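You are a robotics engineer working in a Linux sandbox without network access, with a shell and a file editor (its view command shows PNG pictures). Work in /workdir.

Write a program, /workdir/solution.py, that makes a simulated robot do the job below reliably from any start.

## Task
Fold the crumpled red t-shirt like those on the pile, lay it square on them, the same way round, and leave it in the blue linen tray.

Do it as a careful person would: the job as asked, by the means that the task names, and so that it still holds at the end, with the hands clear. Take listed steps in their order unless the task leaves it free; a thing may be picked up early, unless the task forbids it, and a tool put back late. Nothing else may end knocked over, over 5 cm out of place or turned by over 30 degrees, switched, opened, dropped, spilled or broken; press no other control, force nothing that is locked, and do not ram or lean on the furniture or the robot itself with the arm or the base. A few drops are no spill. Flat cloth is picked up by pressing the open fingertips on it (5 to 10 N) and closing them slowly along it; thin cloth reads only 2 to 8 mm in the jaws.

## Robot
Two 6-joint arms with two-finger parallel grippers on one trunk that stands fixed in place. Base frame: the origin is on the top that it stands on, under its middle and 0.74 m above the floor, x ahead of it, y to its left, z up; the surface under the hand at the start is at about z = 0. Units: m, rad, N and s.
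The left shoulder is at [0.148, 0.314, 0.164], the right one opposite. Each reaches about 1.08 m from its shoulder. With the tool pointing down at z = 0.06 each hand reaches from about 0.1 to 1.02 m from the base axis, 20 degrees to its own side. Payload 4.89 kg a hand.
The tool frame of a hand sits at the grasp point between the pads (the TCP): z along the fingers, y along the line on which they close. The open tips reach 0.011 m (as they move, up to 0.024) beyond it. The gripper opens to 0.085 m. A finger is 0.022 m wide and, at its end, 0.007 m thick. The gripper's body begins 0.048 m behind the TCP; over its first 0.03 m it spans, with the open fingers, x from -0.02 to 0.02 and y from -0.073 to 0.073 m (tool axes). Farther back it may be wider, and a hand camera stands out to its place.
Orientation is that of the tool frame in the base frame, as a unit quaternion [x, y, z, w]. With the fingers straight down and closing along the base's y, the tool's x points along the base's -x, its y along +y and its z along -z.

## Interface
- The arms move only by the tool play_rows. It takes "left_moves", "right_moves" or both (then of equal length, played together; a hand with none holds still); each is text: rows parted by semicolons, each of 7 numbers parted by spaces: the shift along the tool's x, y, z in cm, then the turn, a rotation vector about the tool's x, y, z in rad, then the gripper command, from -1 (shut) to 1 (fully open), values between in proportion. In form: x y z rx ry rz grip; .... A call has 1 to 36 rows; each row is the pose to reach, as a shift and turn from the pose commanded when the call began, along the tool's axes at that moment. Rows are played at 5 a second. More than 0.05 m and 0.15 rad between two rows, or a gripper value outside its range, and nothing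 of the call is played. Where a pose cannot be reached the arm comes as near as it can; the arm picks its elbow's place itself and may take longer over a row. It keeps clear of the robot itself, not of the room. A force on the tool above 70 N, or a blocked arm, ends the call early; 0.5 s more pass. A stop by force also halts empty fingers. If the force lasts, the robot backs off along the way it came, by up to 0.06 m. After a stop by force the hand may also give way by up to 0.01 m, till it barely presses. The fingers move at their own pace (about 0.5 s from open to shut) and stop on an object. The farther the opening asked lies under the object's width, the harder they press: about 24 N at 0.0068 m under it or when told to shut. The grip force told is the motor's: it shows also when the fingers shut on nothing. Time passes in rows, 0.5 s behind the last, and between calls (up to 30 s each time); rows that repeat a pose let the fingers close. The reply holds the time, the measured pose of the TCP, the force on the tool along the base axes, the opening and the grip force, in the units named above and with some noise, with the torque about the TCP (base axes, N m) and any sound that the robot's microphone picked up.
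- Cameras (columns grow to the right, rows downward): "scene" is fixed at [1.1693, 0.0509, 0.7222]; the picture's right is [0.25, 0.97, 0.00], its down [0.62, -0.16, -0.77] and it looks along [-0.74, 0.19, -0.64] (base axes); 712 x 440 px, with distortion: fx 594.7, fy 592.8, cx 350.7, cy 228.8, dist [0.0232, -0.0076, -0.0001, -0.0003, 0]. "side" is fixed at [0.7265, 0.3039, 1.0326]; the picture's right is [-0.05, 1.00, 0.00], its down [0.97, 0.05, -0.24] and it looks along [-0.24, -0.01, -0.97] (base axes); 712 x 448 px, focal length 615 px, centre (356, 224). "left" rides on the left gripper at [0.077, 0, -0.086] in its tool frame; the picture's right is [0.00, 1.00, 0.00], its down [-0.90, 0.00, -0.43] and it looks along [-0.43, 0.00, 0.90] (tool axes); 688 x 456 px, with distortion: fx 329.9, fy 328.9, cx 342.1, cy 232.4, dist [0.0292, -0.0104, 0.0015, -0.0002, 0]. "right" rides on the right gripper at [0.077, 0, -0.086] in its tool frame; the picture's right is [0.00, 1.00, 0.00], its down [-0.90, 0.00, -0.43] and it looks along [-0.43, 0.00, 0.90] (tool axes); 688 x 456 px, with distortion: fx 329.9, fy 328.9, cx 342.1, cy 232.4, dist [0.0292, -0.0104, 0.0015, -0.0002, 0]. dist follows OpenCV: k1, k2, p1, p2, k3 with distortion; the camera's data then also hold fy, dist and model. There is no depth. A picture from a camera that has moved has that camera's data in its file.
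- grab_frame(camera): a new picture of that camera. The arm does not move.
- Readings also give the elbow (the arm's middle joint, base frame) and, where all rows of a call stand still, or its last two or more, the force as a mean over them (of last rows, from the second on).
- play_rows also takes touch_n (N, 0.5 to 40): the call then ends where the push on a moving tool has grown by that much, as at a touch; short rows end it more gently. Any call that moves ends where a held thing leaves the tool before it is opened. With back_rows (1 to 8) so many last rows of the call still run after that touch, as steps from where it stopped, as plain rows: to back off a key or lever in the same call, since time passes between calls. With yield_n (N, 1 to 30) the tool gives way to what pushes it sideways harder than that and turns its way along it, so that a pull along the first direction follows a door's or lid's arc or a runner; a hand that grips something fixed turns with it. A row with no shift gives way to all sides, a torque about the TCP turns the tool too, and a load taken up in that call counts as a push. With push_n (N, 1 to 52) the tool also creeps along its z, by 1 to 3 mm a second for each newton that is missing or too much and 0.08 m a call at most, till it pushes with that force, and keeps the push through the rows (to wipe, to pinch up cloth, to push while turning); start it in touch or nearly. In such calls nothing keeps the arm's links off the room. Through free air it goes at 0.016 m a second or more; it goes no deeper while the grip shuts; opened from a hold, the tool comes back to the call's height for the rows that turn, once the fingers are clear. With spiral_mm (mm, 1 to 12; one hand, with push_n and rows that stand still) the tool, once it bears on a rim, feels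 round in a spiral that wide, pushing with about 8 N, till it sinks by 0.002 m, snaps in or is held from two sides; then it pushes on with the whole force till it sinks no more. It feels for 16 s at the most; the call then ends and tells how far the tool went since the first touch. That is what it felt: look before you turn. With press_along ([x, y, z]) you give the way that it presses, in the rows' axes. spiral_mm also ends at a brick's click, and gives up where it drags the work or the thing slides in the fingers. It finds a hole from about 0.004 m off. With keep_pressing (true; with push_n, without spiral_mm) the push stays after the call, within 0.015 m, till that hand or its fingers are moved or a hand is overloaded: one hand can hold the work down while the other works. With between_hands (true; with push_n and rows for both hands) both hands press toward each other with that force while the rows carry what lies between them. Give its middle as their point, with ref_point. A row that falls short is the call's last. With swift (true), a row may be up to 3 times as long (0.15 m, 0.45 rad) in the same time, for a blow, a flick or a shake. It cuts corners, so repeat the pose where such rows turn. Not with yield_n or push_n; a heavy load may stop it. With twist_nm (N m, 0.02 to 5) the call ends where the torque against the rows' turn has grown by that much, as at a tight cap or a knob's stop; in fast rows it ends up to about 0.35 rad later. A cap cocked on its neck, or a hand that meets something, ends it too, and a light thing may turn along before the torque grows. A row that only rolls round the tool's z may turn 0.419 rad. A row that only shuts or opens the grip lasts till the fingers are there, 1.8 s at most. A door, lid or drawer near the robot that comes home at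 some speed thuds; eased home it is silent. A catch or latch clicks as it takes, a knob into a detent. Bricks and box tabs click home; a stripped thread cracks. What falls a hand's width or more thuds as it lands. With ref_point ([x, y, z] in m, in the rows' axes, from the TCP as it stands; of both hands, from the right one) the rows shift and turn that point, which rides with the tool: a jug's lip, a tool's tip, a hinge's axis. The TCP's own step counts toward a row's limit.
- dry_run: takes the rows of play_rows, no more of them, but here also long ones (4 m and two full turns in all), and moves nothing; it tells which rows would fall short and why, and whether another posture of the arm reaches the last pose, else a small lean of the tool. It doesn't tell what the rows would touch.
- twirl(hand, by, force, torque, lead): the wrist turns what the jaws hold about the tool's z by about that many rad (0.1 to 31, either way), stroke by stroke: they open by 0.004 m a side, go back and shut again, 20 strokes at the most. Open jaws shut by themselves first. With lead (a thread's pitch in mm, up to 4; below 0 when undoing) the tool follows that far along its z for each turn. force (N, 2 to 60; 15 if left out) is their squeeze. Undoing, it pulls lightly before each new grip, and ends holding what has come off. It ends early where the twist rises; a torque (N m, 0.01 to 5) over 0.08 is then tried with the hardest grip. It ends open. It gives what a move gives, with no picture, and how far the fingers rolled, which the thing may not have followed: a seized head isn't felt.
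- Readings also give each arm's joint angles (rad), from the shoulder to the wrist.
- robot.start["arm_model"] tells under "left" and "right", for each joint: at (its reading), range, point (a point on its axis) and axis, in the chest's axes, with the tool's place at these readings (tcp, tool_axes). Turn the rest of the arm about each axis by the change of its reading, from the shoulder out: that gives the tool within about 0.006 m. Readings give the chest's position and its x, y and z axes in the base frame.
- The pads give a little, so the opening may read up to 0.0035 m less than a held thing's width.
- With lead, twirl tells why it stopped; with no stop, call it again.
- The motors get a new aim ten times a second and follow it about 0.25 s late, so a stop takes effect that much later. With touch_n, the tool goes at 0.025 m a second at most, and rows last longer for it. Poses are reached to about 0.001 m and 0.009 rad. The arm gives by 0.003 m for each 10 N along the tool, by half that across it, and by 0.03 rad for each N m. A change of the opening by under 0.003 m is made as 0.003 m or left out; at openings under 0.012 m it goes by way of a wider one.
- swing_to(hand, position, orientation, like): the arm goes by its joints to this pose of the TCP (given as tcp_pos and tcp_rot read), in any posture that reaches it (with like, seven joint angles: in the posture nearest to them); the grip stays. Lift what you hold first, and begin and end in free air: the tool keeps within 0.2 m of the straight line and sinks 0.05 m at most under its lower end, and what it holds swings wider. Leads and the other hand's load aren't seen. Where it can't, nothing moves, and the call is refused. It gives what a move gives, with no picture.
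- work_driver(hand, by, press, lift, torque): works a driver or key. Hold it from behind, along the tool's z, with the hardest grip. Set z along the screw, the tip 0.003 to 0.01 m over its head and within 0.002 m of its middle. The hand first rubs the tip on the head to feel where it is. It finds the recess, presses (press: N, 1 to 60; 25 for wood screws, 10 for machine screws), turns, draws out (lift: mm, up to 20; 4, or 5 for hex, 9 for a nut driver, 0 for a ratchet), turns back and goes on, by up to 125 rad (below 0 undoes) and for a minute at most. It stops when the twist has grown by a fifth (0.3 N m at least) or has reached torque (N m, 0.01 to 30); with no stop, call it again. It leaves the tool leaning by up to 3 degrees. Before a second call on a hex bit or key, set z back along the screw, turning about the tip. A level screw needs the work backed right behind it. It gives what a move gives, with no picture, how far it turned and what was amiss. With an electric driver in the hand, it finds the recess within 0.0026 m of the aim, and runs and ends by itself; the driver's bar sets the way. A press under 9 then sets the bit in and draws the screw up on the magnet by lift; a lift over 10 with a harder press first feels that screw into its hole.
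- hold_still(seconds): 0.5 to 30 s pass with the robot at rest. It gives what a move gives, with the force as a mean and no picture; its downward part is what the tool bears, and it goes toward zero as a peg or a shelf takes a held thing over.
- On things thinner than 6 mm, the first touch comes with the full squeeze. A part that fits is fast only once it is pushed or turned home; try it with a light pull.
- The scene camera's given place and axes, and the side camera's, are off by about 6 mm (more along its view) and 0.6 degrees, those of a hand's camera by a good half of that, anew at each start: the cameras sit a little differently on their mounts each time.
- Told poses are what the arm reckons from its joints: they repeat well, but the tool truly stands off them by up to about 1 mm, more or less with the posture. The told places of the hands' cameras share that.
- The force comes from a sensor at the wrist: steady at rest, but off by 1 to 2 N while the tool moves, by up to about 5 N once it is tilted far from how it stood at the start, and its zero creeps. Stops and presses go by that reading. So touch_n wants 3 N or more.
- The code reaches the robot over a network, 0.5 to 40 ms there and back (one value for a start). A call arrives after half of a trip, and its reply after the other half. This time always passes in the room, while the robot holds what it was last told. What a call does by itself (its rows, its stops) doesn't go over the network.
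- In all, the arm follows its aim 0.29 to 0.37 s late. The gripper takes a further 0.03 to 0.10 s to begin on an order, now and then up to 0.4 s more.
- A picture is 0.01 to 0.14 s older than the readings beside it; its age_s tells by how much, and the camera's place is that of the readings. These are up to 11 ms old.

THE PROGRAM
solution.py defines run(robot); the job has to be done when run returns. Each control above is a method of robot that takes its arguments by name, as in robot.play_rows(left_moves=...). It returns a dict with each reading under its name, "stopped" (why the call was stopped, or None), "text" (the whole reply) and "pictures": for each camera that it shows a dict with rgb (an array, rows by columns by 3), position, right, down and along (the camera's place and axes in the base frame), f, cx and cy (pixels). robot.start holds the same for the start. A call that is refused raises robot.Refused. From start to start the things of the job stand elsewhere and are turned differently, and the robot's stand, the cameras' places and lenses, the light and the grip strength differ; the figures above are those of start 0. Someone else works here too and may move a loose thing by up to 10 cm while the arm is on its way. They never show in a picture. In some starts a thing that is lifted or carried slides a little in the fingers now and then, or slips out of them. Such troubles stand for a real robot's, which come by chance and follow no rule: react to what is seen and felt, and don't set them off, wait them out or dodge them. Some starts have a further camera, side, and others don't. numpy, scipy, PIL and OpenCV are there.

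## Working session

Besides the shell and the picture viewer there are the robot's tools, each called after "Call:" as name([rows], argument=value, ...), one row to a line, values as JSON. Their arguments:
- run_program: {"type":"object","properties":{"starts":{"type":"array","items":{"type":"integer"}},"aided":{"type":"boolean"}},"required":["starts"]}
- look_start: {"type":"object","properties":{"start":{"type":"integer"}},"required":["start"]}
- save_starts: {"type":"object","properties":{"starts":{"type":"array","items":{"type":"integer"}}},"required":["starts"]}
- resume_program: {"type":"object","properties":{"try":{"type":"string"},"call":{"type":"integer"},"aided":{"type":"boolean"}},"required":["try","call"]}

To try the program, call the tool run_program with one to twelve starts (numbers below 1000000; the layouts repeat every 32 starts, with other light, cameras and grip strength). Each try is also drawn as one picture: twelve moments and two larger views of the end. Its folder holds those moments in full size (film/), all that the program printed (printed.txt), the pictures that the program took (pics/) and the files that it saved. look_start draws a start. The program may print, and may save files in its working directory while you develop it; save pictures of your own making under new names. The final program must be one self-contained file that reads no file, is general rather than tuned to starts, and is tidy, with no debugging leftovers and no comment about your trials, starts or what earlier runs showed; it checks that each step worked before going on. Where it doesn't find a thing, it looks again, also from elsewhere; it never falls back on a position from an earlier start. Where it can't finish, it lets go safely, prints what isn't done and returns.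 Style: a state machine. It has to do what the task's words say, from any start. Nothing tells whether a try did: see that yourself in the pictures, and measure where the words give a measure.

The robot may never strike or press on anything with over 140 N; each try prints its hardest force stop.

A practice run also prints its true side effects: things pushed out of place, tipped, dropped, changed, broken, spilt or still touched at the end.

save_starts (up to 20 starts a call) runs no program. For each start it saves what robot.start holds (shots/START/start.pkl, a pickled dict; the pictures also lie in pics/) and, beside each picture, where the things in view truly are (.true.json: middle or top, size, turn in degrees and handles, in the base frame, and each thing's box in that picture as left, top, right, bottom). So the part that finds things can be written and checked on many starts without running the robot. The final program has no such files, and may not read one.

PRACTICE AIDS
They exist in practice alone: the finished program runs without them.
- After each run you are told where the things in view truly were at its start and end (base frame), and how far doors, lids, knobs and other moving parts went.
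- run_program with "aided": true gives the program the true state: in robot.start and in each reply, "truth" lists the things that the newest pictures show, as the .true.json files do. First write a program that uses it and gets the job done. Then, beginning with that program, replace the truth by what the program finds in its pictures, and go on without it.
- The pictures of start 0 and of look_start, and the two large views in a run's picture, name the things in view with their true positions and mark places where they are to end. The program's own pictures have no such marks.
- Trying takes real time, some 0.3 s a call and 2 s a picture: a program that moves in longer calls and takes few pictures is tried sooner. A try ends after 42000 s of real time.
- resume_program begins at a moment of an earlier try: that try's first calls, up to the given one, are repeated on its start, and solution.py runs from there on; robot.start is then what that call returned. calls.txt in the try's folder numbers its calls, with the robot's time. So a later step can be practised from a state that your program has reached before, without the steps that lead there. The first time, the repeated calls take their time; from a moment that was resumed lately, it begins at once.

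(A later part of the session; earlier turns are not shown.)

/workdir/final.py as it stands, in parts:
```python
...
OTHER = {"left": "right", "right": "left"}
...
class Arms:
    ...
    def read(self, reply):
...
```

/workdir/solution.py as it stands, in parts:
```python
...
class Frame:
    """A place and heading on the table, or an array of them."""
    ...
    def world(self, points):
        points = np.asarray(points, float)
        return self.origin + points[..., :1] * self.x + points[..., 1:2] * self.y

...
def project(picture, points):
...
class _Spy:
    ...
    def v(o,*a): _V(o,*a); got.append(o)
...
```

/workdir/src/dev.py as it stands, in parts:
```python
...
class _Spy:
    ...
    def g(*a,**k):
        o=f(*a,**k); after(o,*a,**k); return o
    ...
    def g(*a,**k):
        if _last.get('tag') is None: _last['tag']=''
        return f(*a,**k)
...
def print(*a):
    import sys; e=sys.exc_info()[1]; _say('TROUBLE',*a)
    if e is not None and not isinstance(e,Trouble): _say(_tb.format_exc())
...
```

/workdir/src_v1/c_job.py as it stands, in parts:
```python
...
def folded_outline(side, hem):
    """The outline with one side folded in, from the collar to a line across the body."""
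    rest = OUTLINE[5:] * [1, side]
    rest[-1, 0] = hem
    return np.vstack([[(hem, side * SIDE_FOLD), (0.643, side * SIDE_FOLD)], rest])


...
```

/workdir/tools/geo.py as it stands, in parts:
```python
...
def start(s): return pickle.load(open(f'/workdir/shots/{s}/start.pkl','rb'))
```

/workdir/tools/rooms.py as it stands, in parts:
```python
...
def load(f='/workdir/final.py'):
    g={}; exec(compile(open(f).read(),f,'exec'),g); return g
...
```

View /workdir/view/o.jpg

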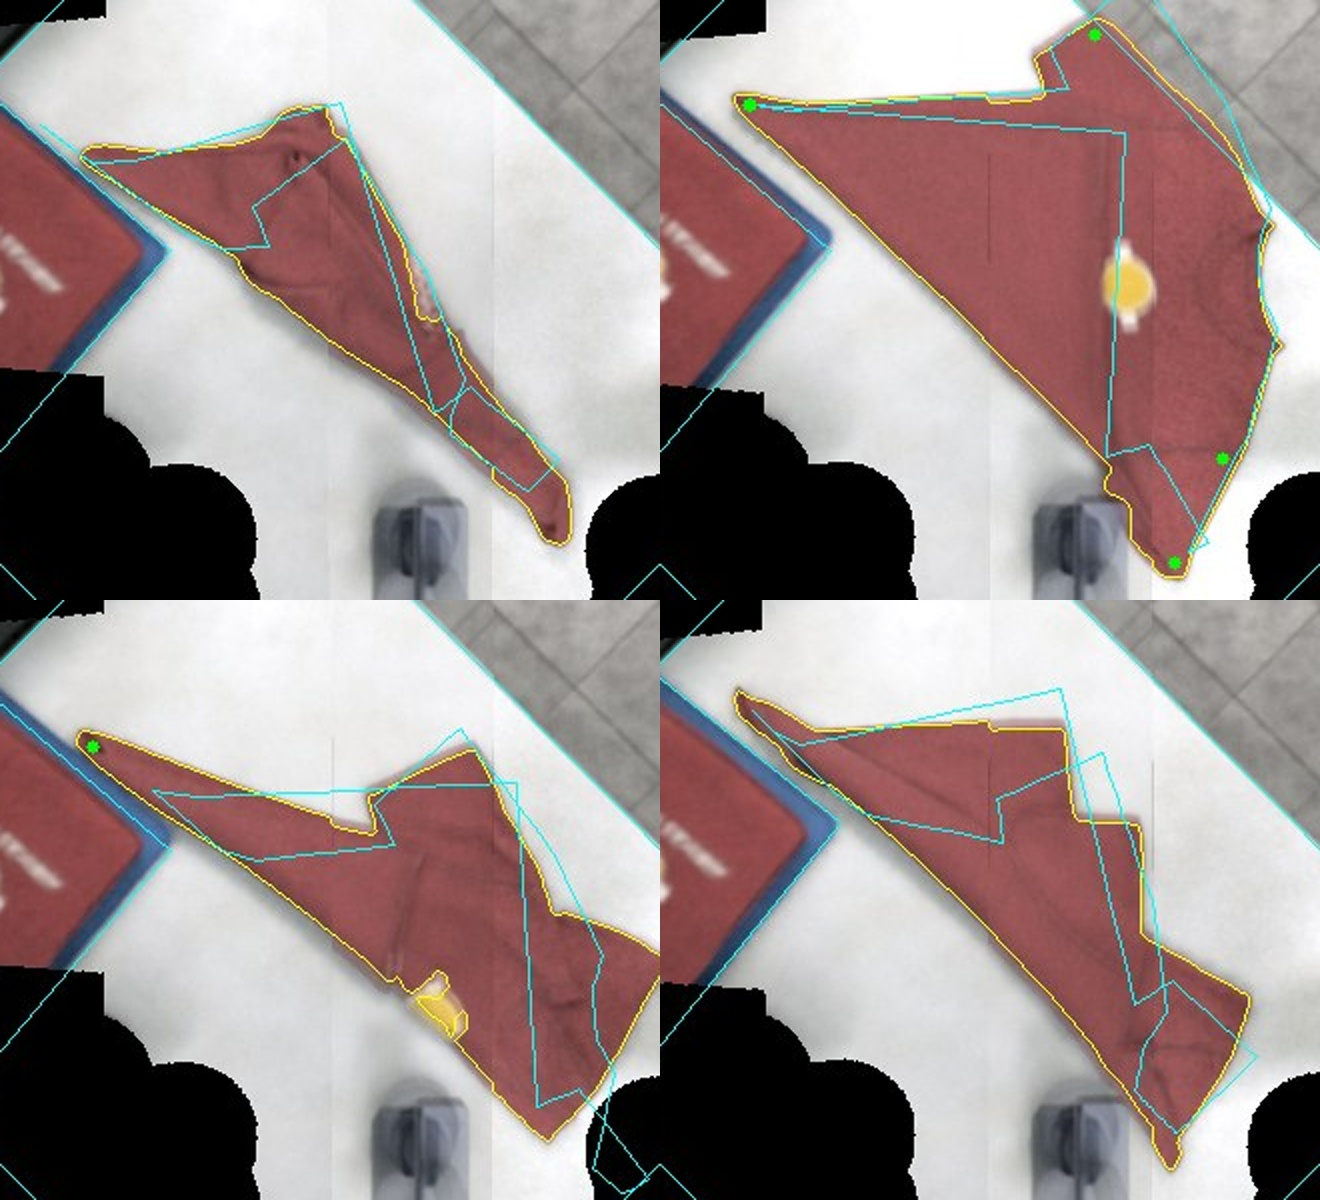

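```bash
cd /workdir; cat > /tmp/lays.py <<'E'
import glob,re,pickle,numpy as np,cv2,sys
sys.path.insert(0,'/workdir'); import final as F
ims=[]
for run in sorted(glob.glob('runs/01[3-7]_*'))+sorted(glob.glob('runs/00[6-9]_*')+glob.glob('runs/012_*')):
    log=open(run+'/log.txt').read()
    for m in re.finditer(r'#(\d+) STATE lay_open',log):
        rest=log[m.end():]; rest=rest[:[x.start() for x in re.finditer('STATE|END',rest)][:2][-1]]
        d=re.search(r'doubled iou (\S+) pleats (\S+)',rest); a=re.search(r'as_laid (.*)',rest)
        try: S=pickle.load(open(f'{run}/s{int(m[1]):03d}_lay_open.pkl','rb'))
        except Exception as e: continue
        pl=[re.findall(r'\| (\[[^\]]*\]) F\S+ \S+ \S+ g(\S+)',l) for l in rest.split('\n') if ' play' in l]
        if len(pl)<2 or not d: print(run,'--',re.findall('match.*',rest)); continue
        ends={h:np.array(eval(pl[1][k][0]))[:2] for k,h in enumerate(('left','right'))}; gaps={h:pl[0][k][1] for k,h in enumerate(('left','right'))}
        c=eval(a[1]) if a else {}; kind={h:[k[0] for k,v in c.items() if v and np.linalg.norm(v-e)<0.07] for h,e in ends.items()}
        h=S['job']['holder']; o=F.OTHER[h]
        print(run,m[1],'trailings',S['job']['trailings'],'holder',h,kind[h],gaps[h],'far',kind[o],gaps[o],'span',round(S['job']['span']+0.025,3),'iou',d[1],d[2])
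E
python3 /tmp/lays.py 2>&1
```

```text
runs/013_start11 39 trailings 2 holder right ['sleeve'] 0.0036 far ['hem'] 0.0036 span 0.804 iou 0.909 0.028
runs/013_start13 39 trailings 2 holder right ['sleeve', 'shoulder'] 0.0036 far ['hem'] 0.0043 span 0.74 iou 0.894 0.030
runs/013_start7 26 trailings 1 holder left ['hem'] 0.0032 far ['sleeve', 'shoulder'] 0.0068 span 0.792 iou 0.906 0.031
runs/013_start8 26 trailings 1 holder left ['hem'] 0.0036 far ['shoulder'] 0.006 span 0.768 iou 0.821 0.066
runs/014_start33 26 trailings 1 holder left ['hem'] 0.0032 far ['sleeve'] 0.0032 span 0.82 iou 0.925 0.007
runs/014_start34 39 trailings 2 holder right ['sleeve', 'shoulder'] 0.0032 far ['hem'] 0.0032 span 0.764 iou 0.784 0.121
runs/014_start37 26 trailings 1 holder left [] 0.0032 far [] 0.0036 span 0.792 iou 0.618 0.137
runs/014_start37 55 trailings 1 holder left ['hem'] 0.0024 far ['sleeve', 'shoulder'] 0.0048 span 0.82 iou 0.785 0.100
runs/014_start46 39 trailings 2 holder right ['sleeve'] 0.0032 far ['hem'] 0.004 span 0.808 iou 0.920 0.013
runs/015_start38 26 trailings 1 holder left ['hem'] 0.0031 far ['sleeve', 'shoulder'] 0.0039 span 0.79 iou 0.810 0.103
runs/015_start42 39 trailings 2 holder right ['sleeve'] 0.0036 far ['hem'] 0.0028 span 0.785 iou 0.907 0.010
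runs/015_start47 39 trailings 2 holder right ['sleeve', 'shoulder'] 0.0036 far [] 0.0023 span 0.786 iou 0.899 0.024
runs/015_start48 43 trailings 2 holder right ['sleeve'] 0.004 far ['hem'] 0.0028 span 0.803 iou 0.909 0.013
runs/016_start41 -- ['match (0.391,0.617,264.3) iou 0.807']
runs/016_start41 150 trailings 2 holder right ['sleeve', 'shoulder'] 0.0045 far ['hem'] 0.0035 span 0.758 iou 0.854 0.038
runs/016_start50 39 trailings 2 holder right ['sleeve', 'shoulder'] 0.0036 far ['hem'] 0.0024 span 0.795 iou 0.888 0.025
runs/016_start51 26 trailings 1 holder left ['hem'] 0.0036 far ['sleeve', 'shoulder'] 0.0044 span 0.803 iou 0.886 0.040
runs/016_start51 95 trailings 2 holder right ['sleeve', 'shoulder'] 0.004 far ['hem'] 0.0032 span 0.792 iou 0.800 0.118
runs/016_start56 52 trailings 3 holder left ['hem'] 0.0024 far ['sleeve'] 0.0035 span 0.77 iou 0.896 0.018
runs/017_start36 51 trailings 2 holder right [] 0.0037 far [] 0.003 span 0.795 iou 0.730 0.163
runs/017_start36 83 trailings 1 holder left ['hem'] 0.0022 far ['sleeve'] 0.0037 span 0.819 iou 0.916 0.000
runs/017_start36 109 trailings 1 holder left [] 0.0037 far [] 0.0037 span 0.796 iou 0.691 0.085
runs/017_start36 135 trailings 1 holder left [] 0.0033 far [] 0.0037 span 0.818 iou 0.734 0.111
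runs/017_start49 26 trailings 1 holder left ['hem'] 0.0031 far ['sleeve', 'shoulder'] 0.0039 span 0.783 iou 0.922 0.002
runs/017_start52 55 trailings 2 holder right ['sleeve'] 0.0029 far ['hem'] 0.0038 span 0.819 iou 0.924 0.013
runs/017_start57 39 trailings 2 holder right ['shoulder'] 0.004 far ['hem'] 0.004 span 0.792 iou 0.905 0.020
runs/007_start0 -- []
runs/007_start0 -- []
runs/007_start1 -- []
runs/007_start1 -- []
runs/007_start13 -- ['match (0.227,-0.115,41.1) iou 0.643']
runs/007_start13 -- []
runs/007_start22 -- ['match (0.976,-0.107,176.4) iou 0.662']
runs/007_start22 -- ['match (0.080,-0.023,-29.8) iou 0.618']
runs/008_start0 -- []
runs/008_start0 -- ['match (-0.061,-0.117,2.0) iou 0.639']
runs/008_start1 -- []
runs/008_start22 -- []
runs/008_start7 -- []
runs/008_start7 -- []
runs/009_start12 24 trailings 1 holder left ['hem'] 0.004 far ['sleeve'] 0.0048 span 0.762 iou 0.888 0.042
runs/009_start2 36 trailings 2 holder right ['sleeve'] 0.0032 far ['hem'] 0.0032 span 0.778 iou 0.898 0.026
runs/009_start2 70 trailings 1 holder left ['hem'] 0.0044 far [] 0.0036 span 0.76 iou 0.913 0.014
runs/009_start21 36 trailings 2 holder right ['hem'] 0.0036 far ['sleeve'] 0.0044 span 0.745 iou 0.808 0.072
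runs/009_start3 36 trailings 2 holder right ['sleeve'] 0.0036 far ['hem'] 0.0027 span 0.774 iou 0.874 0.028
runs/012_start0 51 trailings 1 holder left ['hem'] 0.0035 far ['sleeve'] 0.0035 span 0.815 iou 0.921 0.016
runs/012_start21 39 trailings 2 holder right ['sleeve'] 0.0036 far ['hem'] 0.004 span 0.806 iou 0.915 0.017
runs/012_start3 26 trailings 1 holder left ['hem'] 0.0032 far ['sleeve', 'shoulder'] 0.004 span 0.775 iou 0.919 0.008
runs/012_start7 39 trailings 2 holder right ['shoulder'] 0.0044 far ['hem'] 0.0053 span 0.762 iou 0.897 0.016
```

```bash
cd /workdir; cat tools/sh.py; python3 tools/sh.py runs/017_start49 runs/017_start52 runs/017_start57 runs/016_start50 runs/016_start56 runs/015_start38 runs/015_start42 runs/015_start47 runs/015_start48 runs/013_start7 runs/013_start8 runs/014_start33
```

```text
import sys,glob,pickle,re,cv2,numpy as np
sys.path.insert(0,'/workdir'); import final as F
def view(f):
    pic,clear=pickle.load(open(f[:-4]+'.pkl','rb')); rgb=cv2.GaussianBlur(cv2.imread(f)[:,:,::-1].astype('f4'),(0,0),0.7); clear=cv2.imdecode(clear,0)
    v=F.View.__new__(F.View); v.picture=pic; pixels=rgb[clear>0][::7]; low,high=np.percentile(pixels.min(1),[80,95]); white=pixels[(pixels.min(1)>=low)&(pixels.min(1)<=high)].mean(0)
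    v.layers=np.dstack([rgb/white,clear]).astype('f4'); return v
def checks(runs):
    for run in runs:
        log=open(run+'/log.txt').read()
        for m in re.finditer(r'#(\d+) STATE check',log):
            n=int(m[1]); p=re.findall(r'pile \(([^)]*)\)',log[:m.start()])
            if not p: continue
            p=p[-1].split(','); pile=F.Frame([float(p[0]),float(p[1])],np.radians(float(p[2])))
            fs=sorted(glob.glob(run+'/r*.jpg')); k=lambda f:int(f.split('/')[-1][1:4]); after=[f for f in fs if k(f)>n and 'check' in f][:1]
            if after: yield run,pile,view(after[0]),(re.search(r'TRUTH (.*)',log[m.start():]) or [0,None])[1]
if __name__=='__main__':
  out=[]
  for run,pile,v,t in checks(sys.argv[1:]):
    col,clear=v.from_above(0.055); r=col[...,0]; plan=F.Plan([v],0.055)
    shade=1-r/np.maximum(cv2.morphologyEx(r,cv2.MORPH_CLOSE,F.disc(0.01)),1e-3)
    ok=F.morph(plan.red&~plan.yellow&(plan.light<0.4),cv2.MORPH_ERODE,0.012)
    inside=F.signed_distance(pile.world(F.PILE_OUTLINE))
    zone=ok&(inside>0.035)
    s=' '.join(f'{F.area(zone&(shade>th))*1e4:5.1f}' for th in(0.15,0.2,0.25,0.3,0.4))
    x,y=np.meshgrid(np.arange(0.22,-0.22,-0.00125),np.arange(0.19,-0.19,-0.00125),indexing='ij'); P=pile.world(np.stack([x,y],-1))
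    im=np.dstack([F.sample(r,P)*300]*3); im[...,2]+=F.sample(zone&(shade>0.25),P)*200; im[...,1]+=F.sample(zone,P)*20; im=im.clip(0,255).astype('u1')
    cv2.putText(im,run.split('/')[-1],(4,16),0,0.5,(0,0,255),2); out.append(im)
    if t: t=eval(t)[0]; t=f"neck {np.round(pile.local(t['neck']),3)} top {t['top_z']}"
    print(run,s,{k:round(float(x),2) for k,x in F.packet_flaws([v],pile).items()},t)
  out+=[out[0]*0]*(-len(out)%6)
  cv2.imwrite('/workdir/view/o.jpg',np.vstack([np.hstack(out[i:i+6]) for i in range(0,len(out),6)]),[1,88])
runs/017_start49   4.2   2.2   1.2   0.0   0.0 {'it sticks out': 0.77, 'it is rumpled': 0.59, 'it is off the middle': 0.33, 'it is too far along': 0.29} None
runs/017_start52   8.9   2.1   0.1   0.0   0.0 {'it sticks out': 0.75, 'it is rumpled': 0.56, 'it is off the middle': 0.54, 'it is too far along': 0.66} None
runs/017_start57   8.9   3.7   0.3   0.1   0.0 {'it sticks out': 0.97, 'it is rumpled': 0.97, 'it is off the middle': 0.52, 'it is too far along': 0.16} None
runs/016_start50   2.7   0.2   0.0   0.0   0.0 {'it sticks out': 0.67, 'it is rumpled': 0.05, 'it is off the middle': 0.79, 'it is too far along': 0.51} None
runs/016_start56  11.6   6.5   3.3   0.8   0.0 {'it sticks out': 0.76, 'it is rumpled': 1.71, 'it is off the middle': 0.81, 'it is too far along': 0.01} None
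runs/015_start38   3.3   2.2   1.6   1.1   0.2 {'it sticks out': 1.76, 'it is rumpled': 0.58, 'it is off the middle': 0.09, 'it is too far along': 0.12} None
runs/015_start42   5.6   1.6   0.6   0.0   0.0 {'it sticks out': 1.2, 'it is rumpled': 0.43, 'it is off the middle': 0.35, 'it is too far along': 0.31} None
runs/015_start47   5.7   1.4   0.3   0.0   0.0 {'it sticks out': 1.31, 'it is rumpled': 0.38, 'it is off the middle': 0.49, 'it is too far along': 0.37} None
runs/015_start48   0.2   0.0   0.0   0.0   0.0 {'it sticks out': 1.64, 'it is rumpled': 0.0, 'it is off the middle': 0.88, 'it is too far along': 0.03} None
runs/013_start7  12.9   8.1   4.8   2.7   0.8 {'it sticks out': 0.81, 'it is rumpled': 2.12, 'it is off the middle': 0.12, 'it is too far along': 0.29} neck [-0.126  0.01 ] top 0.1
runs/013_start8  11.9   9.0   7.2   5.8   2.9 {'it sticks out': 0.87, 'it is rumpled': 2.37, 'it is off the middle': 0.81, 'it is too far along': 1.04} neck [-0.163 -0.003] top 0.087
```

View /workdir/view/o.jpg

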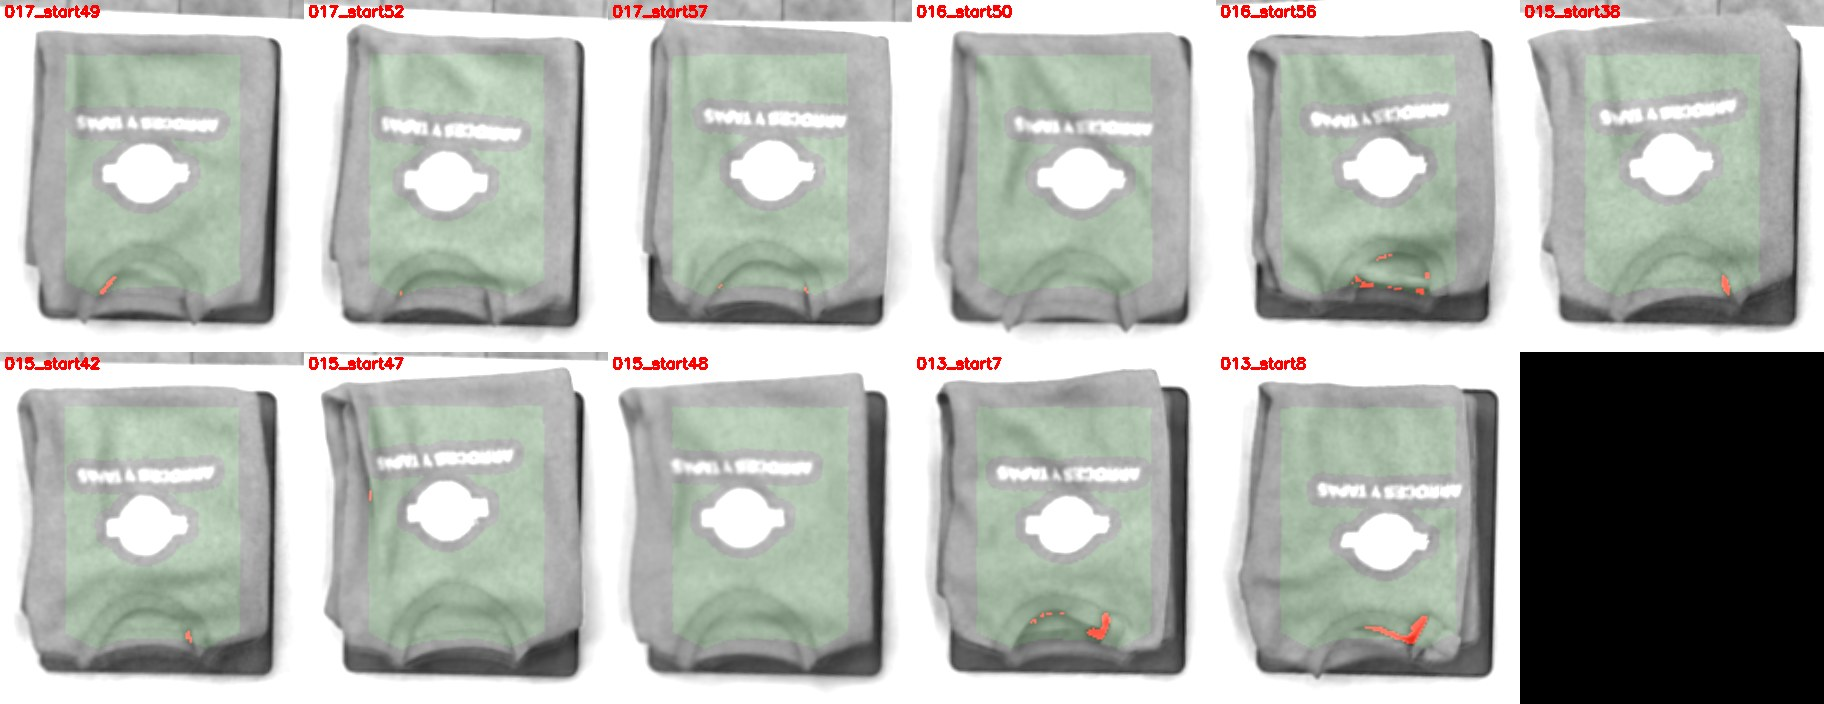

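```bash
cd /workdir; R=runs/016_start41; ls $R | grep "^r\|^c" | tr '\n' ' '; grep -n "FOLD_BACK = " -A1 src_v8/c_job.py; grep -n "FOLD_BACK = " -A1 $R/solution.py; awk '/STATE spread/,/STATE fetch_tray/' $R/log.txt | cut -c1-170; python3 - <<'E'
import sys,glob,numpy as np,cv2,pickle
sys.path.insert(0,'/workdir'); sys.path.insert(0,'/workdir/tools'); import final as F
def top(f,fr,z=0.006,res=0.001):
    x,y=np.meshgrid(np.arange(-0.08,0.72,res),np.arange(0.22,-0.33,-res)); P=fr.world(np.stack([x,y*fr.s],-1))
    pic,clear=pickle.load(open(f[:-4]+'.pkl','rb')); im=cv2.imread(f); px,d=F.project(pic,np.dstack([P,np.full(x.shape,z)]).astype('f4'))
    o=cv2.remap(im,px.astype('f4'),None,cv2.INTER_CUBIC); o=(255*np.clip(o/255*1.7,0,1)**0.8).astype('u1')
    p=F.folded_outline(1,0); cv2.polylines(o,[np.round(np.c_[(p[:,0]+0.08)/res,(0.22-p[:,1])/res]).astype('i4')],True,(0,255,255),1); return o
import re
log=open('runs/016_start41/log.txt').read(); out=[]
for m in re.finditer(r'#(\d+) STATE fold_hem',log):
    q=re.search(r'#(\d+) +squared \(([^)]*)\) side (\S+)',log[m.end():]); v=[float(a) for a in q[2].split(',')]; fr=F.Frame(v[:2],np.radians(v[2])); fr.s=int(q[3])
    fs=[f for f in sorted(glob.glob('runs/016_start41/r*fold_hem*.jpg')) if int(m[1])<int(f.split('/')[-1][1:4])<=int(q[1])][-2:]
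    out.append(np.hstack([top(f,fr) for f in fs]))
cv2.imwrite('view/o.jpg',np.vstack(out))
E
```

```text
c023_pull_out.jpg c025_pull_out.jpg c027_trail.jpg c029_take_far_end.jpg c032_take_far_end.jpg c034_take_far_end.jpg c036_take_far_end.jpg c038_take_far_end.jpg c040_lay_open.jpg c042_lay_open.jpg c049_spread.jpg c051_spread.jpg c053_draw_flat.jpg c055_draw_flat.jpg c065_fold_hem.jpg c067_fold_hem.jpg c122_pull_out.jpg c124_pull_out.jpg c126_trail.jpg c128_take_far_end.jpg c131_take_far_end.jpg c133_take_far_end.jpg c135_take_far_end.jpg c137_take_far_end.jpg c139_trail.jpg c141_take_far_end.jpg c144_take_far_end.jpg c146_take_far_end.jpg c148_take_far_end.jpg c150_take_far_end.jpg c152_lay_open.jpg c154_lay_open.jpg c161_spread.jpg c163_spread.jpg c165_draw_flat.jpg c167_draw_flat.jpg c177_fold_hem.jpg c179_fold_hem.jpg c205_drape.jpg c207_drape.jpg c210_drape.jpg c212_drape.jpg calls.txt r003_survey0.jpg r003_survey0.pkl r003_survey1.jpg r003_survey1.pkl r005_survey0.jpg r005_survey0.pkl r030_far.jpg r059_fold_hem0.jpg r059_fold_hem0.pkl r059_fold_hem1.jpg r059_fold_hem1.pkl r062_fold_hem0.jpg r062_fold_hem0.pkl r062_fold_hem1.jpg r062_fold_hem1.pkl r071_measure0.jpg r071_measure0.pkl r071_measure1.jpg r071_measure1.pkl r074_measure0.jpg r074_measure0.pkl r074_measure1.jpg r074_measure1.pkl r076_fetch_tray0.jpg r076_fetch_tray0.pkl r078_fetch_tray0.jpg r078_fetch_tray0.pkl r083_fetch_tray0.jpg r083_fetch_tray0.pkl r085_fetch_tray0.jpg r085_fetch_tray0.pkl r090_fetch_tray0.jpg r090_fetch_tray0.pkl r129_far.jpg r142_far.jpg r171_fold_hem0.jpg r171_fold_hem0.pkl r171_fold_hem1.jpg r171_fold_hem1.pkl r174_fold_hem0.jpg r174_fold_hem0.pkl r174_fold_hem1.jpg r174_fold_hem1.pkl r183_measure0.jpg r183_measure0.pkl r183_measure1.jpg r183_measure1.pkl r186_measure0.jpg r186_measure0.pkl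 r186_measure1.jpg r186_measure1.pkl r188_fetch_tray0.jpg r188_fetch_tray0.pkl r190_fetch_tray0.jpg r190_fetch_tray0.pkl r195_fetch_tray0.jpg r195_fetch_tray0.pkl r197_fetch_tray0.jpg r197_fetch_tray0.pkl r202_fetch_tray0.jpg r202_fetch_tray0.pkl r208_peel0.jpg r208_peel0.pkl r215_check0.jpg r215_check0.pkl r217_finish0.jpg r217_finish0.pkl r222_finish0.jpg r222_finish0.pkl 26:FOLD_BACK = [(CARRY, 0.5, 0.62), (CARRY, 0.46, 0.42), (0.38, 0.24, 0.2), (0.25, 0.035, 0.1), (SLOW, 0.1, 0.06),
27-             (SLOW, 0.14, 0.012)]
901:FOLD_BACK = [(CARRY, 0.5, 0.62), (CARRY, 0.46, 0.42), (0.38, 0.24, 0.2), (0.25, 0.035, 0.1), (SLOW, 0.1, 0.06),
902-             (SLOW, 0.14, 0.012)]
 1530s t= 74.7 #46 STATE spread
 1562s t= 80.7 #47   play  | [0.61, 0.511, 0.027] F[-0.2, 1.8, 0.9] g0.0429 | [0.548, 0.033, 0.025] F[0.3, -0.6, 1.1] g0.0429
 1797s t= 88.5 #48   play  | [0.61, 0.511, 0.04] F[0.6, 2.4, -0.3] g0.0064 | [0.548, 0.033, 0.039] F[0.4, -0.3, -0.4] g0.0032
 1931s t= 92.8 #50   play  | [0.647, 0.018, 0.666] F[2.0, 1.8, 0.6] g0.0064 | [0.347, -0.375, 0.672] F[1.1, 0.0, -0.5] g0.0032
 1934s t= 92.8 #51 STATE draw_flat
 1989s t= 94.9 #52   play touch_n | [0.658, 0.039, 0.664] F[-1.4, -0.7, -0.1] g0.0064 | [0.336, -0.39, 0.671] F[2.8, 2.9, -0.1] g0.0032 STOP stopped in row 4 (left hand):
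 2138s t= 99.3 #54   play  | [0.379, 0.245, 0.036] F[-2.2, 0.5, 2.3] g0.0064 | [0.062, -0.16, 0.035] F[0.9, 2.4, 2.1] g0.0032
 2207s t=101.2 #56   play  | [0.405, 0.226, 0.144] F[-0.5, 0.6, 0.8] g0.0422 | [0.084, -0.18, 0.141] F[0.1, 0.8, 0.9] g0.0432
 2207s t=101.2 #56 STATE fold_hem
 2229s t=104.0 #57   play  | [0.32, 0.136, 0.579] F[-0.9, 0.4, 0.1] g0.0851 | [0.321, -0.315, 0.58] F[0.7, -1.1, -1.0] g0.0851
 2232s t=104.0 #59   cloth area 0.204 hidden 0.0018 up False letters False at [0.296, -0.006]
 2240s t=106.8 #60   play  | [0.324, 0.323, 0.579] F[-0.4, 0.7, 0.1] g0.0851 | [0.324, -0.129, 0.58] F[1.0, -0.5, -0.7] g0.0851
 2244s t=106.8 #62   cloth area 0.207 hidden 0.0000 up False letters False at [0.292, -0.009]
 2244s t=106.8 #62   match (0.411,0.297,-119.5) iou 0.920
 2244s t=106.8 #62   edge from [0.06, 0.0] way (0, -1): 0.096
 2244s t=106.8 #62   edge from [0.18, 0.0] way (0, -1): 0.109
 2244s t=106.8 #62   edge from [0.3, 0.0] way (0, -1): 0.124
 2244s t=106.8 #62   edge from [0.42, 0.0] way (0, -1): 0.128
 2244s t=106.8 #62   edge from [0.54, 0.0] way (0, -1): 0.133
 2244s t=106.8 #62   edge from [0.55, 0.08] way (1, 0): 0.080
 2244s t=106.8 #62   edge from [0.55, 0.06] way (1, 0): 0.079
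 2244s t=106.8 #62   edge from [0.55, -0.06] way (1, 0): 0.092
 2244s t=106.8 #62   edge from [0.55, -0.08] way (1, 0): 0.086
 2244s t=106.8 #62   squared (0.444,0.287,-123.9) side -1
 2244s t=106.8 #62   edge from [0.07, 0.0] way (0, 1): 0.166
 2244s t=106.8 #62   edge from [0.12, -0.108] way (-1, 0): 0.089
 2244s t=106.8 #62   edge from [0.12, 0.141] way (-1, 0): 0.130
 2279s t=110.6 #63   play  | [0.331, 0.303, 0.027] F[-2.3, 1.0, 6.0] g0.0429 | [0.557, 0.199, 0.025] F[0.2, -1.0, 3.1] g0.0429
 2667s t=118.4 #64   play  | [0.323, 0.283, 0.041] F[-1.3, 0.2, -0.6] g0.0058 | [0.548, 0.179, 0.039] F[0.4, -0.4, 0.4] g0.0048
 2834s t=122.9 #66   play  | [0.082, -0.066, 0.041] F[-2.0, 0.8, 3.5] g0.0058 | [0.26, -0.232, 0.04] F[0.8, 1.4, 1.7] g0.0048
 2908s t=124.8 #68   play  | [0.055, -0.104, 0.147] F[-2.2, 0.5, 0.1] g0.0422 | [0.236, -0.271, 0.149] F[-0.3, 1.4, 0.4] g0.0422
 2908s t=124.8 #68 STATE measure
 2930s t=128.3 #69   play  | [0.3, -0.011, 0.45] F[-0.6, 1.1, -0.1] g0.0835 | [0.303, -0.38, 0.45] F[0.7, -0.8, -1.2] g0.0851
 2934s t=128.3 #71   cloth area 0.123 hidden 0.0008 up False letters False at [0.212, -0.118]
 2942s t=130.3 #72   play  | [0.298, 0.265, 0.58] F[-0.1, 1.0, 0.4] g0.0835 | [0.299, -0.185, 0.579] F[0.8, -1.3, -0.5] g0.0851
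 2945s t=130.3 #74   cloth area 0.121 hidden 0.0000 up False letters False at [0.213, -0.12]
 2945s t=130.3 #74   match (0.403,0.292,-120.3) iou 0.971
 2945s t=130.3 #74   edge from [0.35, 0.0] way (0, -1): 0.144
 2945s t=130.3 #74   edge from [0.41, 0.0] way (0, -1): 0.141
 2945s t=130.3 #74   edge from [0.47, 0.0] way (0, -1): 0.133
 2945s t=130.3 #74   edge from [0.53, 0.0] way (0, -1): 0.125
 2945s t=130.3 #74   edge from [0.59, 0.0] way (0, -1): 0.118
 2945s t=130.3 #74   edge from [0.55, 0.08] way (1, 0): 0.075
 2945s t=130.3 #74   edge from [0.55, 0.06] way (1, 0): 0.076
 2945s t=130.3 #74   edge from [0.55, -0.06] way (1, 0): 0.086
 2945s t=130.3 #74   edge from [0.55, -0.08] way (1, 0): 0.084
 2945s t=130.3 #74   squared (0.424,0.296,-122.7) side -1
 2945s t=130.3 #74   edge from [0.45, -0.1] way (-1, 0): 0.151
 2945s t=130.3 #74   edge from [0.45, 0.1] way (-1, 0): 0.150
 2945s t=130.3 #74   edge from [0.512, 0.0] way (0, -1): 0.126
 2945s t=130.3 #74   edge from [0.341, 0.0] way (0, -1): 0.141
 2945s t=130.3 #74   edge from [0.345, 0.0] way (0, 1): 0.244
 2945s t=130.3 #74 STATE fetch_tray
 6646s t=271.0 #158 STATE spread
 6686s t=277.5 #159   play  | [0.433, 0.383, 0.025] F[0.0, 0.8, 0.6] g0.0429 | [0.4, -0.129, 0.025] F[0.3, 0.0, 1.1] g0.0429
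 7004s t=285.6 #160   play  | [0.434, 0.382, 0.039] F[-0.4, 1.1, -0.3] g0.0051 | [0.4, -0.129, 0.04] F[0.3, -0.3, -0.5] g0.0038
 7116s t=289.5 #162   play  | [0.647, 0.034, 0.666] F[3.4, 2.3, -0.3] g0.0051 | [0.346, -0.378, 0.672] F[0.6, 0.1, -1.2] g0.0038
 7119s t=289.5 #163 STATE draw_flat
 7177s t=291.9 #164   play touch_n | [0.668, 0.058, 0.664] F[0.6, 0.0, -0.6] g0.0051 | [0.325, -0.404, 0.674] F[1.5, 1.7, -0.8] g0.0038 STOP stopped in row 5 (left hand):
 7298s t=296.3 #166   play  | [0.394, 0.258, 0.035] F[-0.9, -0.4, 0.5] g0.0051 | [0.055, -0.17, 0.032] F[-2.2, 3.3, 10.6] g0.0038
 7358s t=298.4 #168   play  | [0.416, 0.241, 0.144] F[-0.8, 0.6, -0.1] g0.0422 | [0.075, -0.19, 0.138] F[0.1, 2.4, 1.3] g0.0422
 7358s t=298.4 #168 STATE fold_hem
 7373s t=301.1 #169   play  | [0.321, 0.138, 0.579] F[-0.7, 0.9, -0.1] g0.0851 | [0.322, -0.317, 0.578] F[1.0, -0.6, -0.4] g0.0851
 7376s t=301.1 #171   cloth area 0.207 hidden 0.0024 up False letters False at [0.327, -0.029]
 7382s t=302.9 #172   play  | [0.339, 0.311, 0.58] F[0.0, 0.7, -0.2] g0.0851 | [0.34, -0.141, 0.579] F[1.4, -0.4, -0.7] g0.0851
 7384s t=302.9 #174   cloth area 0.214 hidden 0.0004 up False letters False at [0.317, -0.037]
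 7385s t=302.9 #174   match (0.461,0.233,-126.1) iou 0.994
 7385s t=302.9 #174   edge from [0.06, 0.0] way (0, -1): 0.131
 7385s t=302.9 #174   edge from [0.18, 0.0] way (0, -1): 0.134
 7385s t=302.9 #174   edge from [0.3, 0.0] way (0, -1): 0.133
 7385s t=302.9 #174   edge from [0.42, 0.0] way (0, -1): 0.125
 7385s t=302.9 #174   edge from [0.54, 0.0] way (0, -1): 0.134
 7385s t=302.9 #174   edge from [0.55, 0.08] way (1, 0): 0.088
 7385s t=302.9 #174   edge from [0.55, 0.06] way (1, 0): 0.096
 7385s t=302.9 #174   edge from [0.55, -0.06] way (1, 0): 0.081
 7385s t=302.9 #174   edge from [0.55, -0.08] way (1, 0): 0.076
 7385s t=302.9 #174   squared (0.459,0.239,-125.9) side -1
 7385s t=302.9 #174   edge from [0.07, 0.0] way (0, 1): 0.253
 7385s t=302.9 #174   edge from [0.12, -0.108] way (-1, 0): 0.103
 7385s t=302.9 #174   edge from [0.12, 0.2] way (-1, 0): 0.128
 7410s t=306.8 #175   play  | [0.353, 0.272, 0.028] F[-2.0, 1.5, 6.5] g0.0432 | [0.613, 0.116, 0.026] F[0.4, 0.1, 0.3] g0.0422
 7726s t=315.0 #176   play  | [0.343, 0.254, 0.042] F[-0.8, 0.5, -0.2] g0.0064 | [0.602, 0.097, 0.04] F[0.3, 0.0, -0.8] g0.0035
 7862s t=318.6 #178   play  | [0.076, -0.112, 0.042] F[-1.2, -0.2, 2.9] g0.0064 | [0.31, -0.321, 0.036] F[0.9, 1.2, -0.8] g0.0035
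 7941s t=320.7 #180   play  | [0.043, -0.142, 0.147] F[-0.5, 0.5, -0.4] g0.0422 | [0.284, -0.357, 0.146] F[1.7, 0.9, -1.7] g0.0422
 7941s t=320.7 #180 STATE measure
 7976s t=323.2 #181   play  | [0.301, -0.048, 0.448] F[-0.7, 0.5, -0.1] g0.0851 | [0.301, -0.423, 0.449] F[0.7, -1.0, -1.3] g0.0851
 7979s t=323.2 #183   cloth area 0.107 hidden 0.0022 up False letters False at [0.214, -0.158]
 7987s t=325.4 #184   play  | [0.3, 0.247, 0.578] F[-0.2, 0.4, 0.3] g0.0851 | [0.3, -0.206, 0.58] F[1.1, -0.6, -0.1] g0.0851
 7990s t=325.4 #186   cloth area 0.109 hidden 0.0003 up False letters False at [0.212, -0.166]
 7990s t=325.4 #186   match (0.437,0.227,-124.4) iou 1.033
 7990s t=325.4 #186   edge from [0.35, 0.0] way (0, -1): 0.130
 7990s t=325.4 #186   edge from [0.41, 0.0] way (0, -1): 0.128
 7990s t=325.4 #186   edge from [0.47, 0.0] way (0, -1): 0.130
 7990s t=325.4 #186   edge from [0.53, 0.0] way (0, -1): 0.133
 7990s t=325.4 #186   edge from [0.59, 0.0] way (0, -1): 0.129
 7990s t=325.4 #186   edge from [0.55, 0.08] way (1, 0): 0.081
 7990s t=325.4 #186   edge from [0.55, 0.06] way (1, 0): 0.089
 7990s t=325.4 #186   edge from [0.55, -0.06] way (1, 0): 0.075
 7990s t=325.4 #186   edge from [0.55, -0.08] way (1, 0): 0.071
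 7990s t=325.4 #186   squared (0.453,0.229,-126.1) side -1
 7990s t=325.4 #186   edge from [0.45, -0.1] way (-1, 0): 0.136
 7990s t=325.4 #186   edge from [0.45, 0.1] way (-1, 0): 0.156
 7990s t=325.4 #186   edge from [0.522, 0.0] way (0, -1): 0.133
 7990s t=325.4 #186   edge from [0.356, 0.0] way (0, -1): 0.130
 7990s t=325.4 #186   edge from [0.339, 0.0] way (0, 1): 0.220
 7990s t=325.4 #186 STATE fetch_tray
```

View /workdir/view/o.jpg

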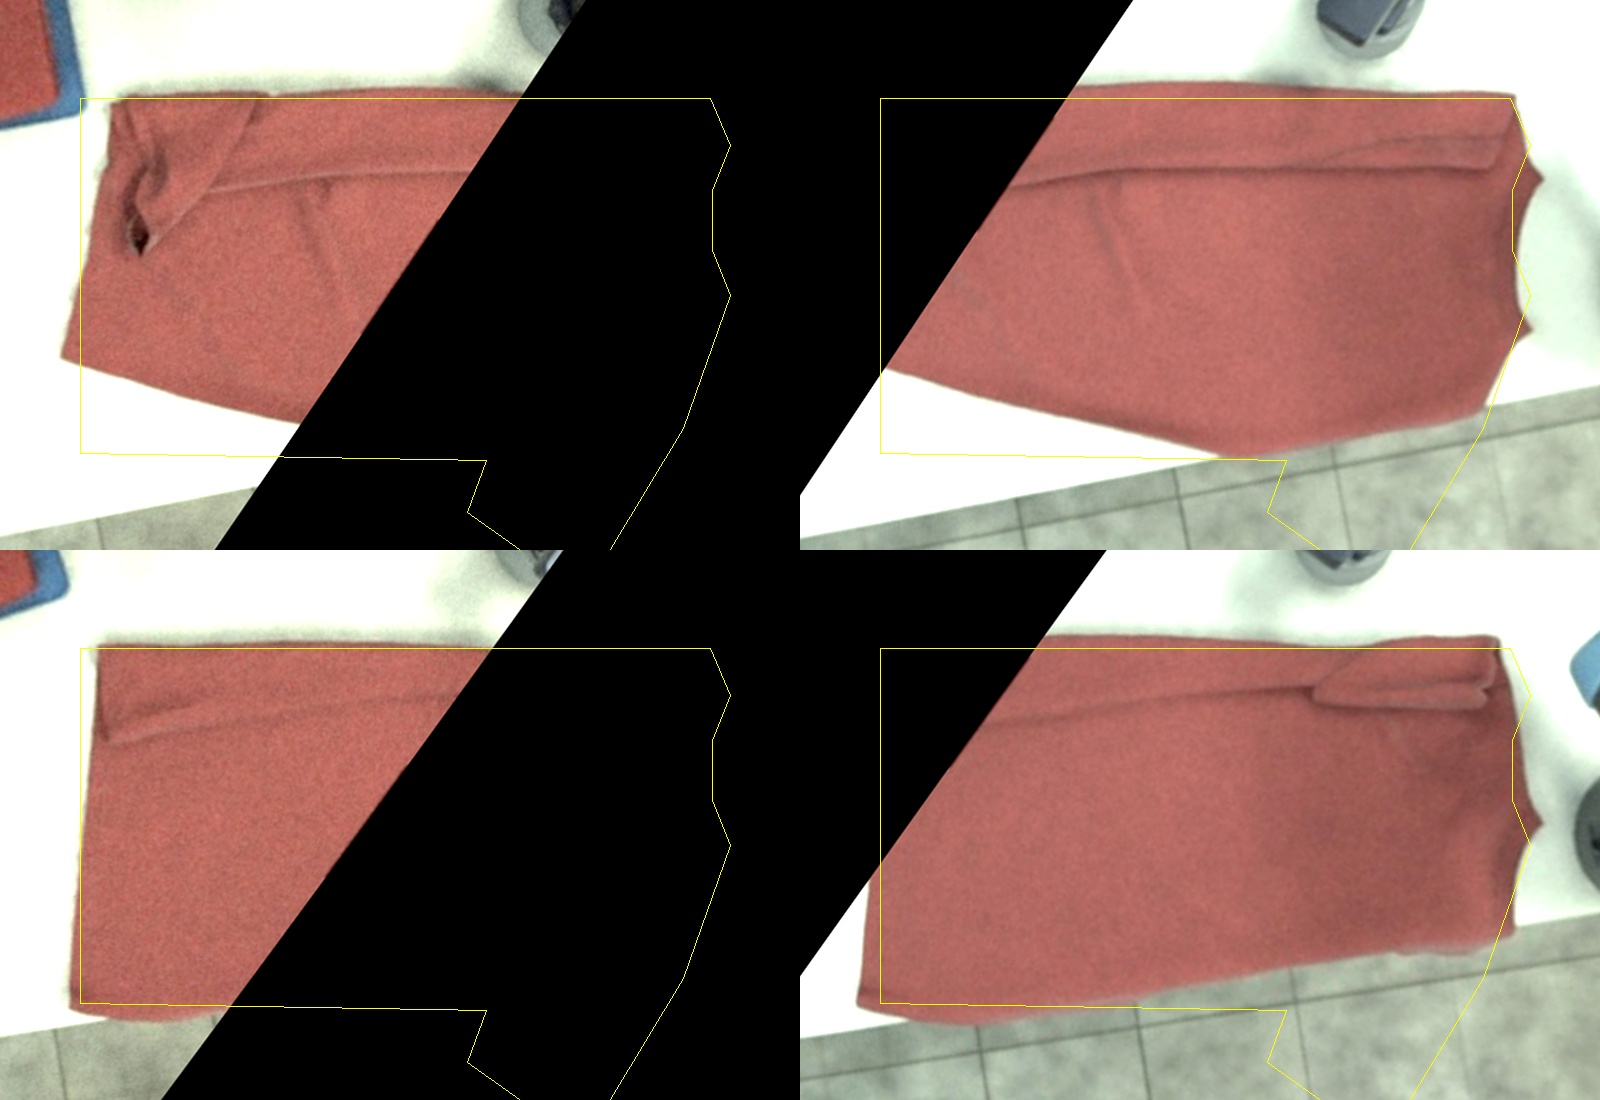

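```bash
cd /workdir; ls; wc -l src/*; cat real.sh build.sh; cat /tmp/ed.py
```

```text
build.sh
devsol.py
exp
final.py
pics
real.sh
runs
shots
sim
solution.py
src
src_F
src_v1
src_v2
src_v3
src_v4
src_v5
src_v6
src_v7
src_v8
start0
tools
view
   481 src/a_arms.py
   425 src/b_eyes.py
   974 src/c_job.py
   125 src/dev.py
  2005 total
#!/bin/sh
# real.sh "DEV options" [extra src]
cd /workdir; o=$1; shift; ./build.sh "$@"; cp devsol.py solution.py; echo "DEV.update($o)" >> solution.py
#!/bin/sh
cd /workdir/src; cat a_arms.py b_eyes.py c_job.py > /workdir/final.py; cat /workdir/final.py dev.py "$@" > /workdir/devsol.py
import re
def sub(f,a,b,n=1):
    s=open(f).read(); assert s.count(a)>=1,(f,a); assert n!=1 or s.count(a)==1,(f,a,s.count(a)); open(f,'w').write(s.replace(a,b))
def between(f,a,b,new):
    s=open(f).read(); i=s.index(a); j=s.index(b,i) if b else len(s); open(f,'w').write(s[:i]+new+s[j:])
A,B,C,D=('/workdir/src/'+n for n in('a_arms.py','b_eyes.py','c_job.py','dev.py'))
```

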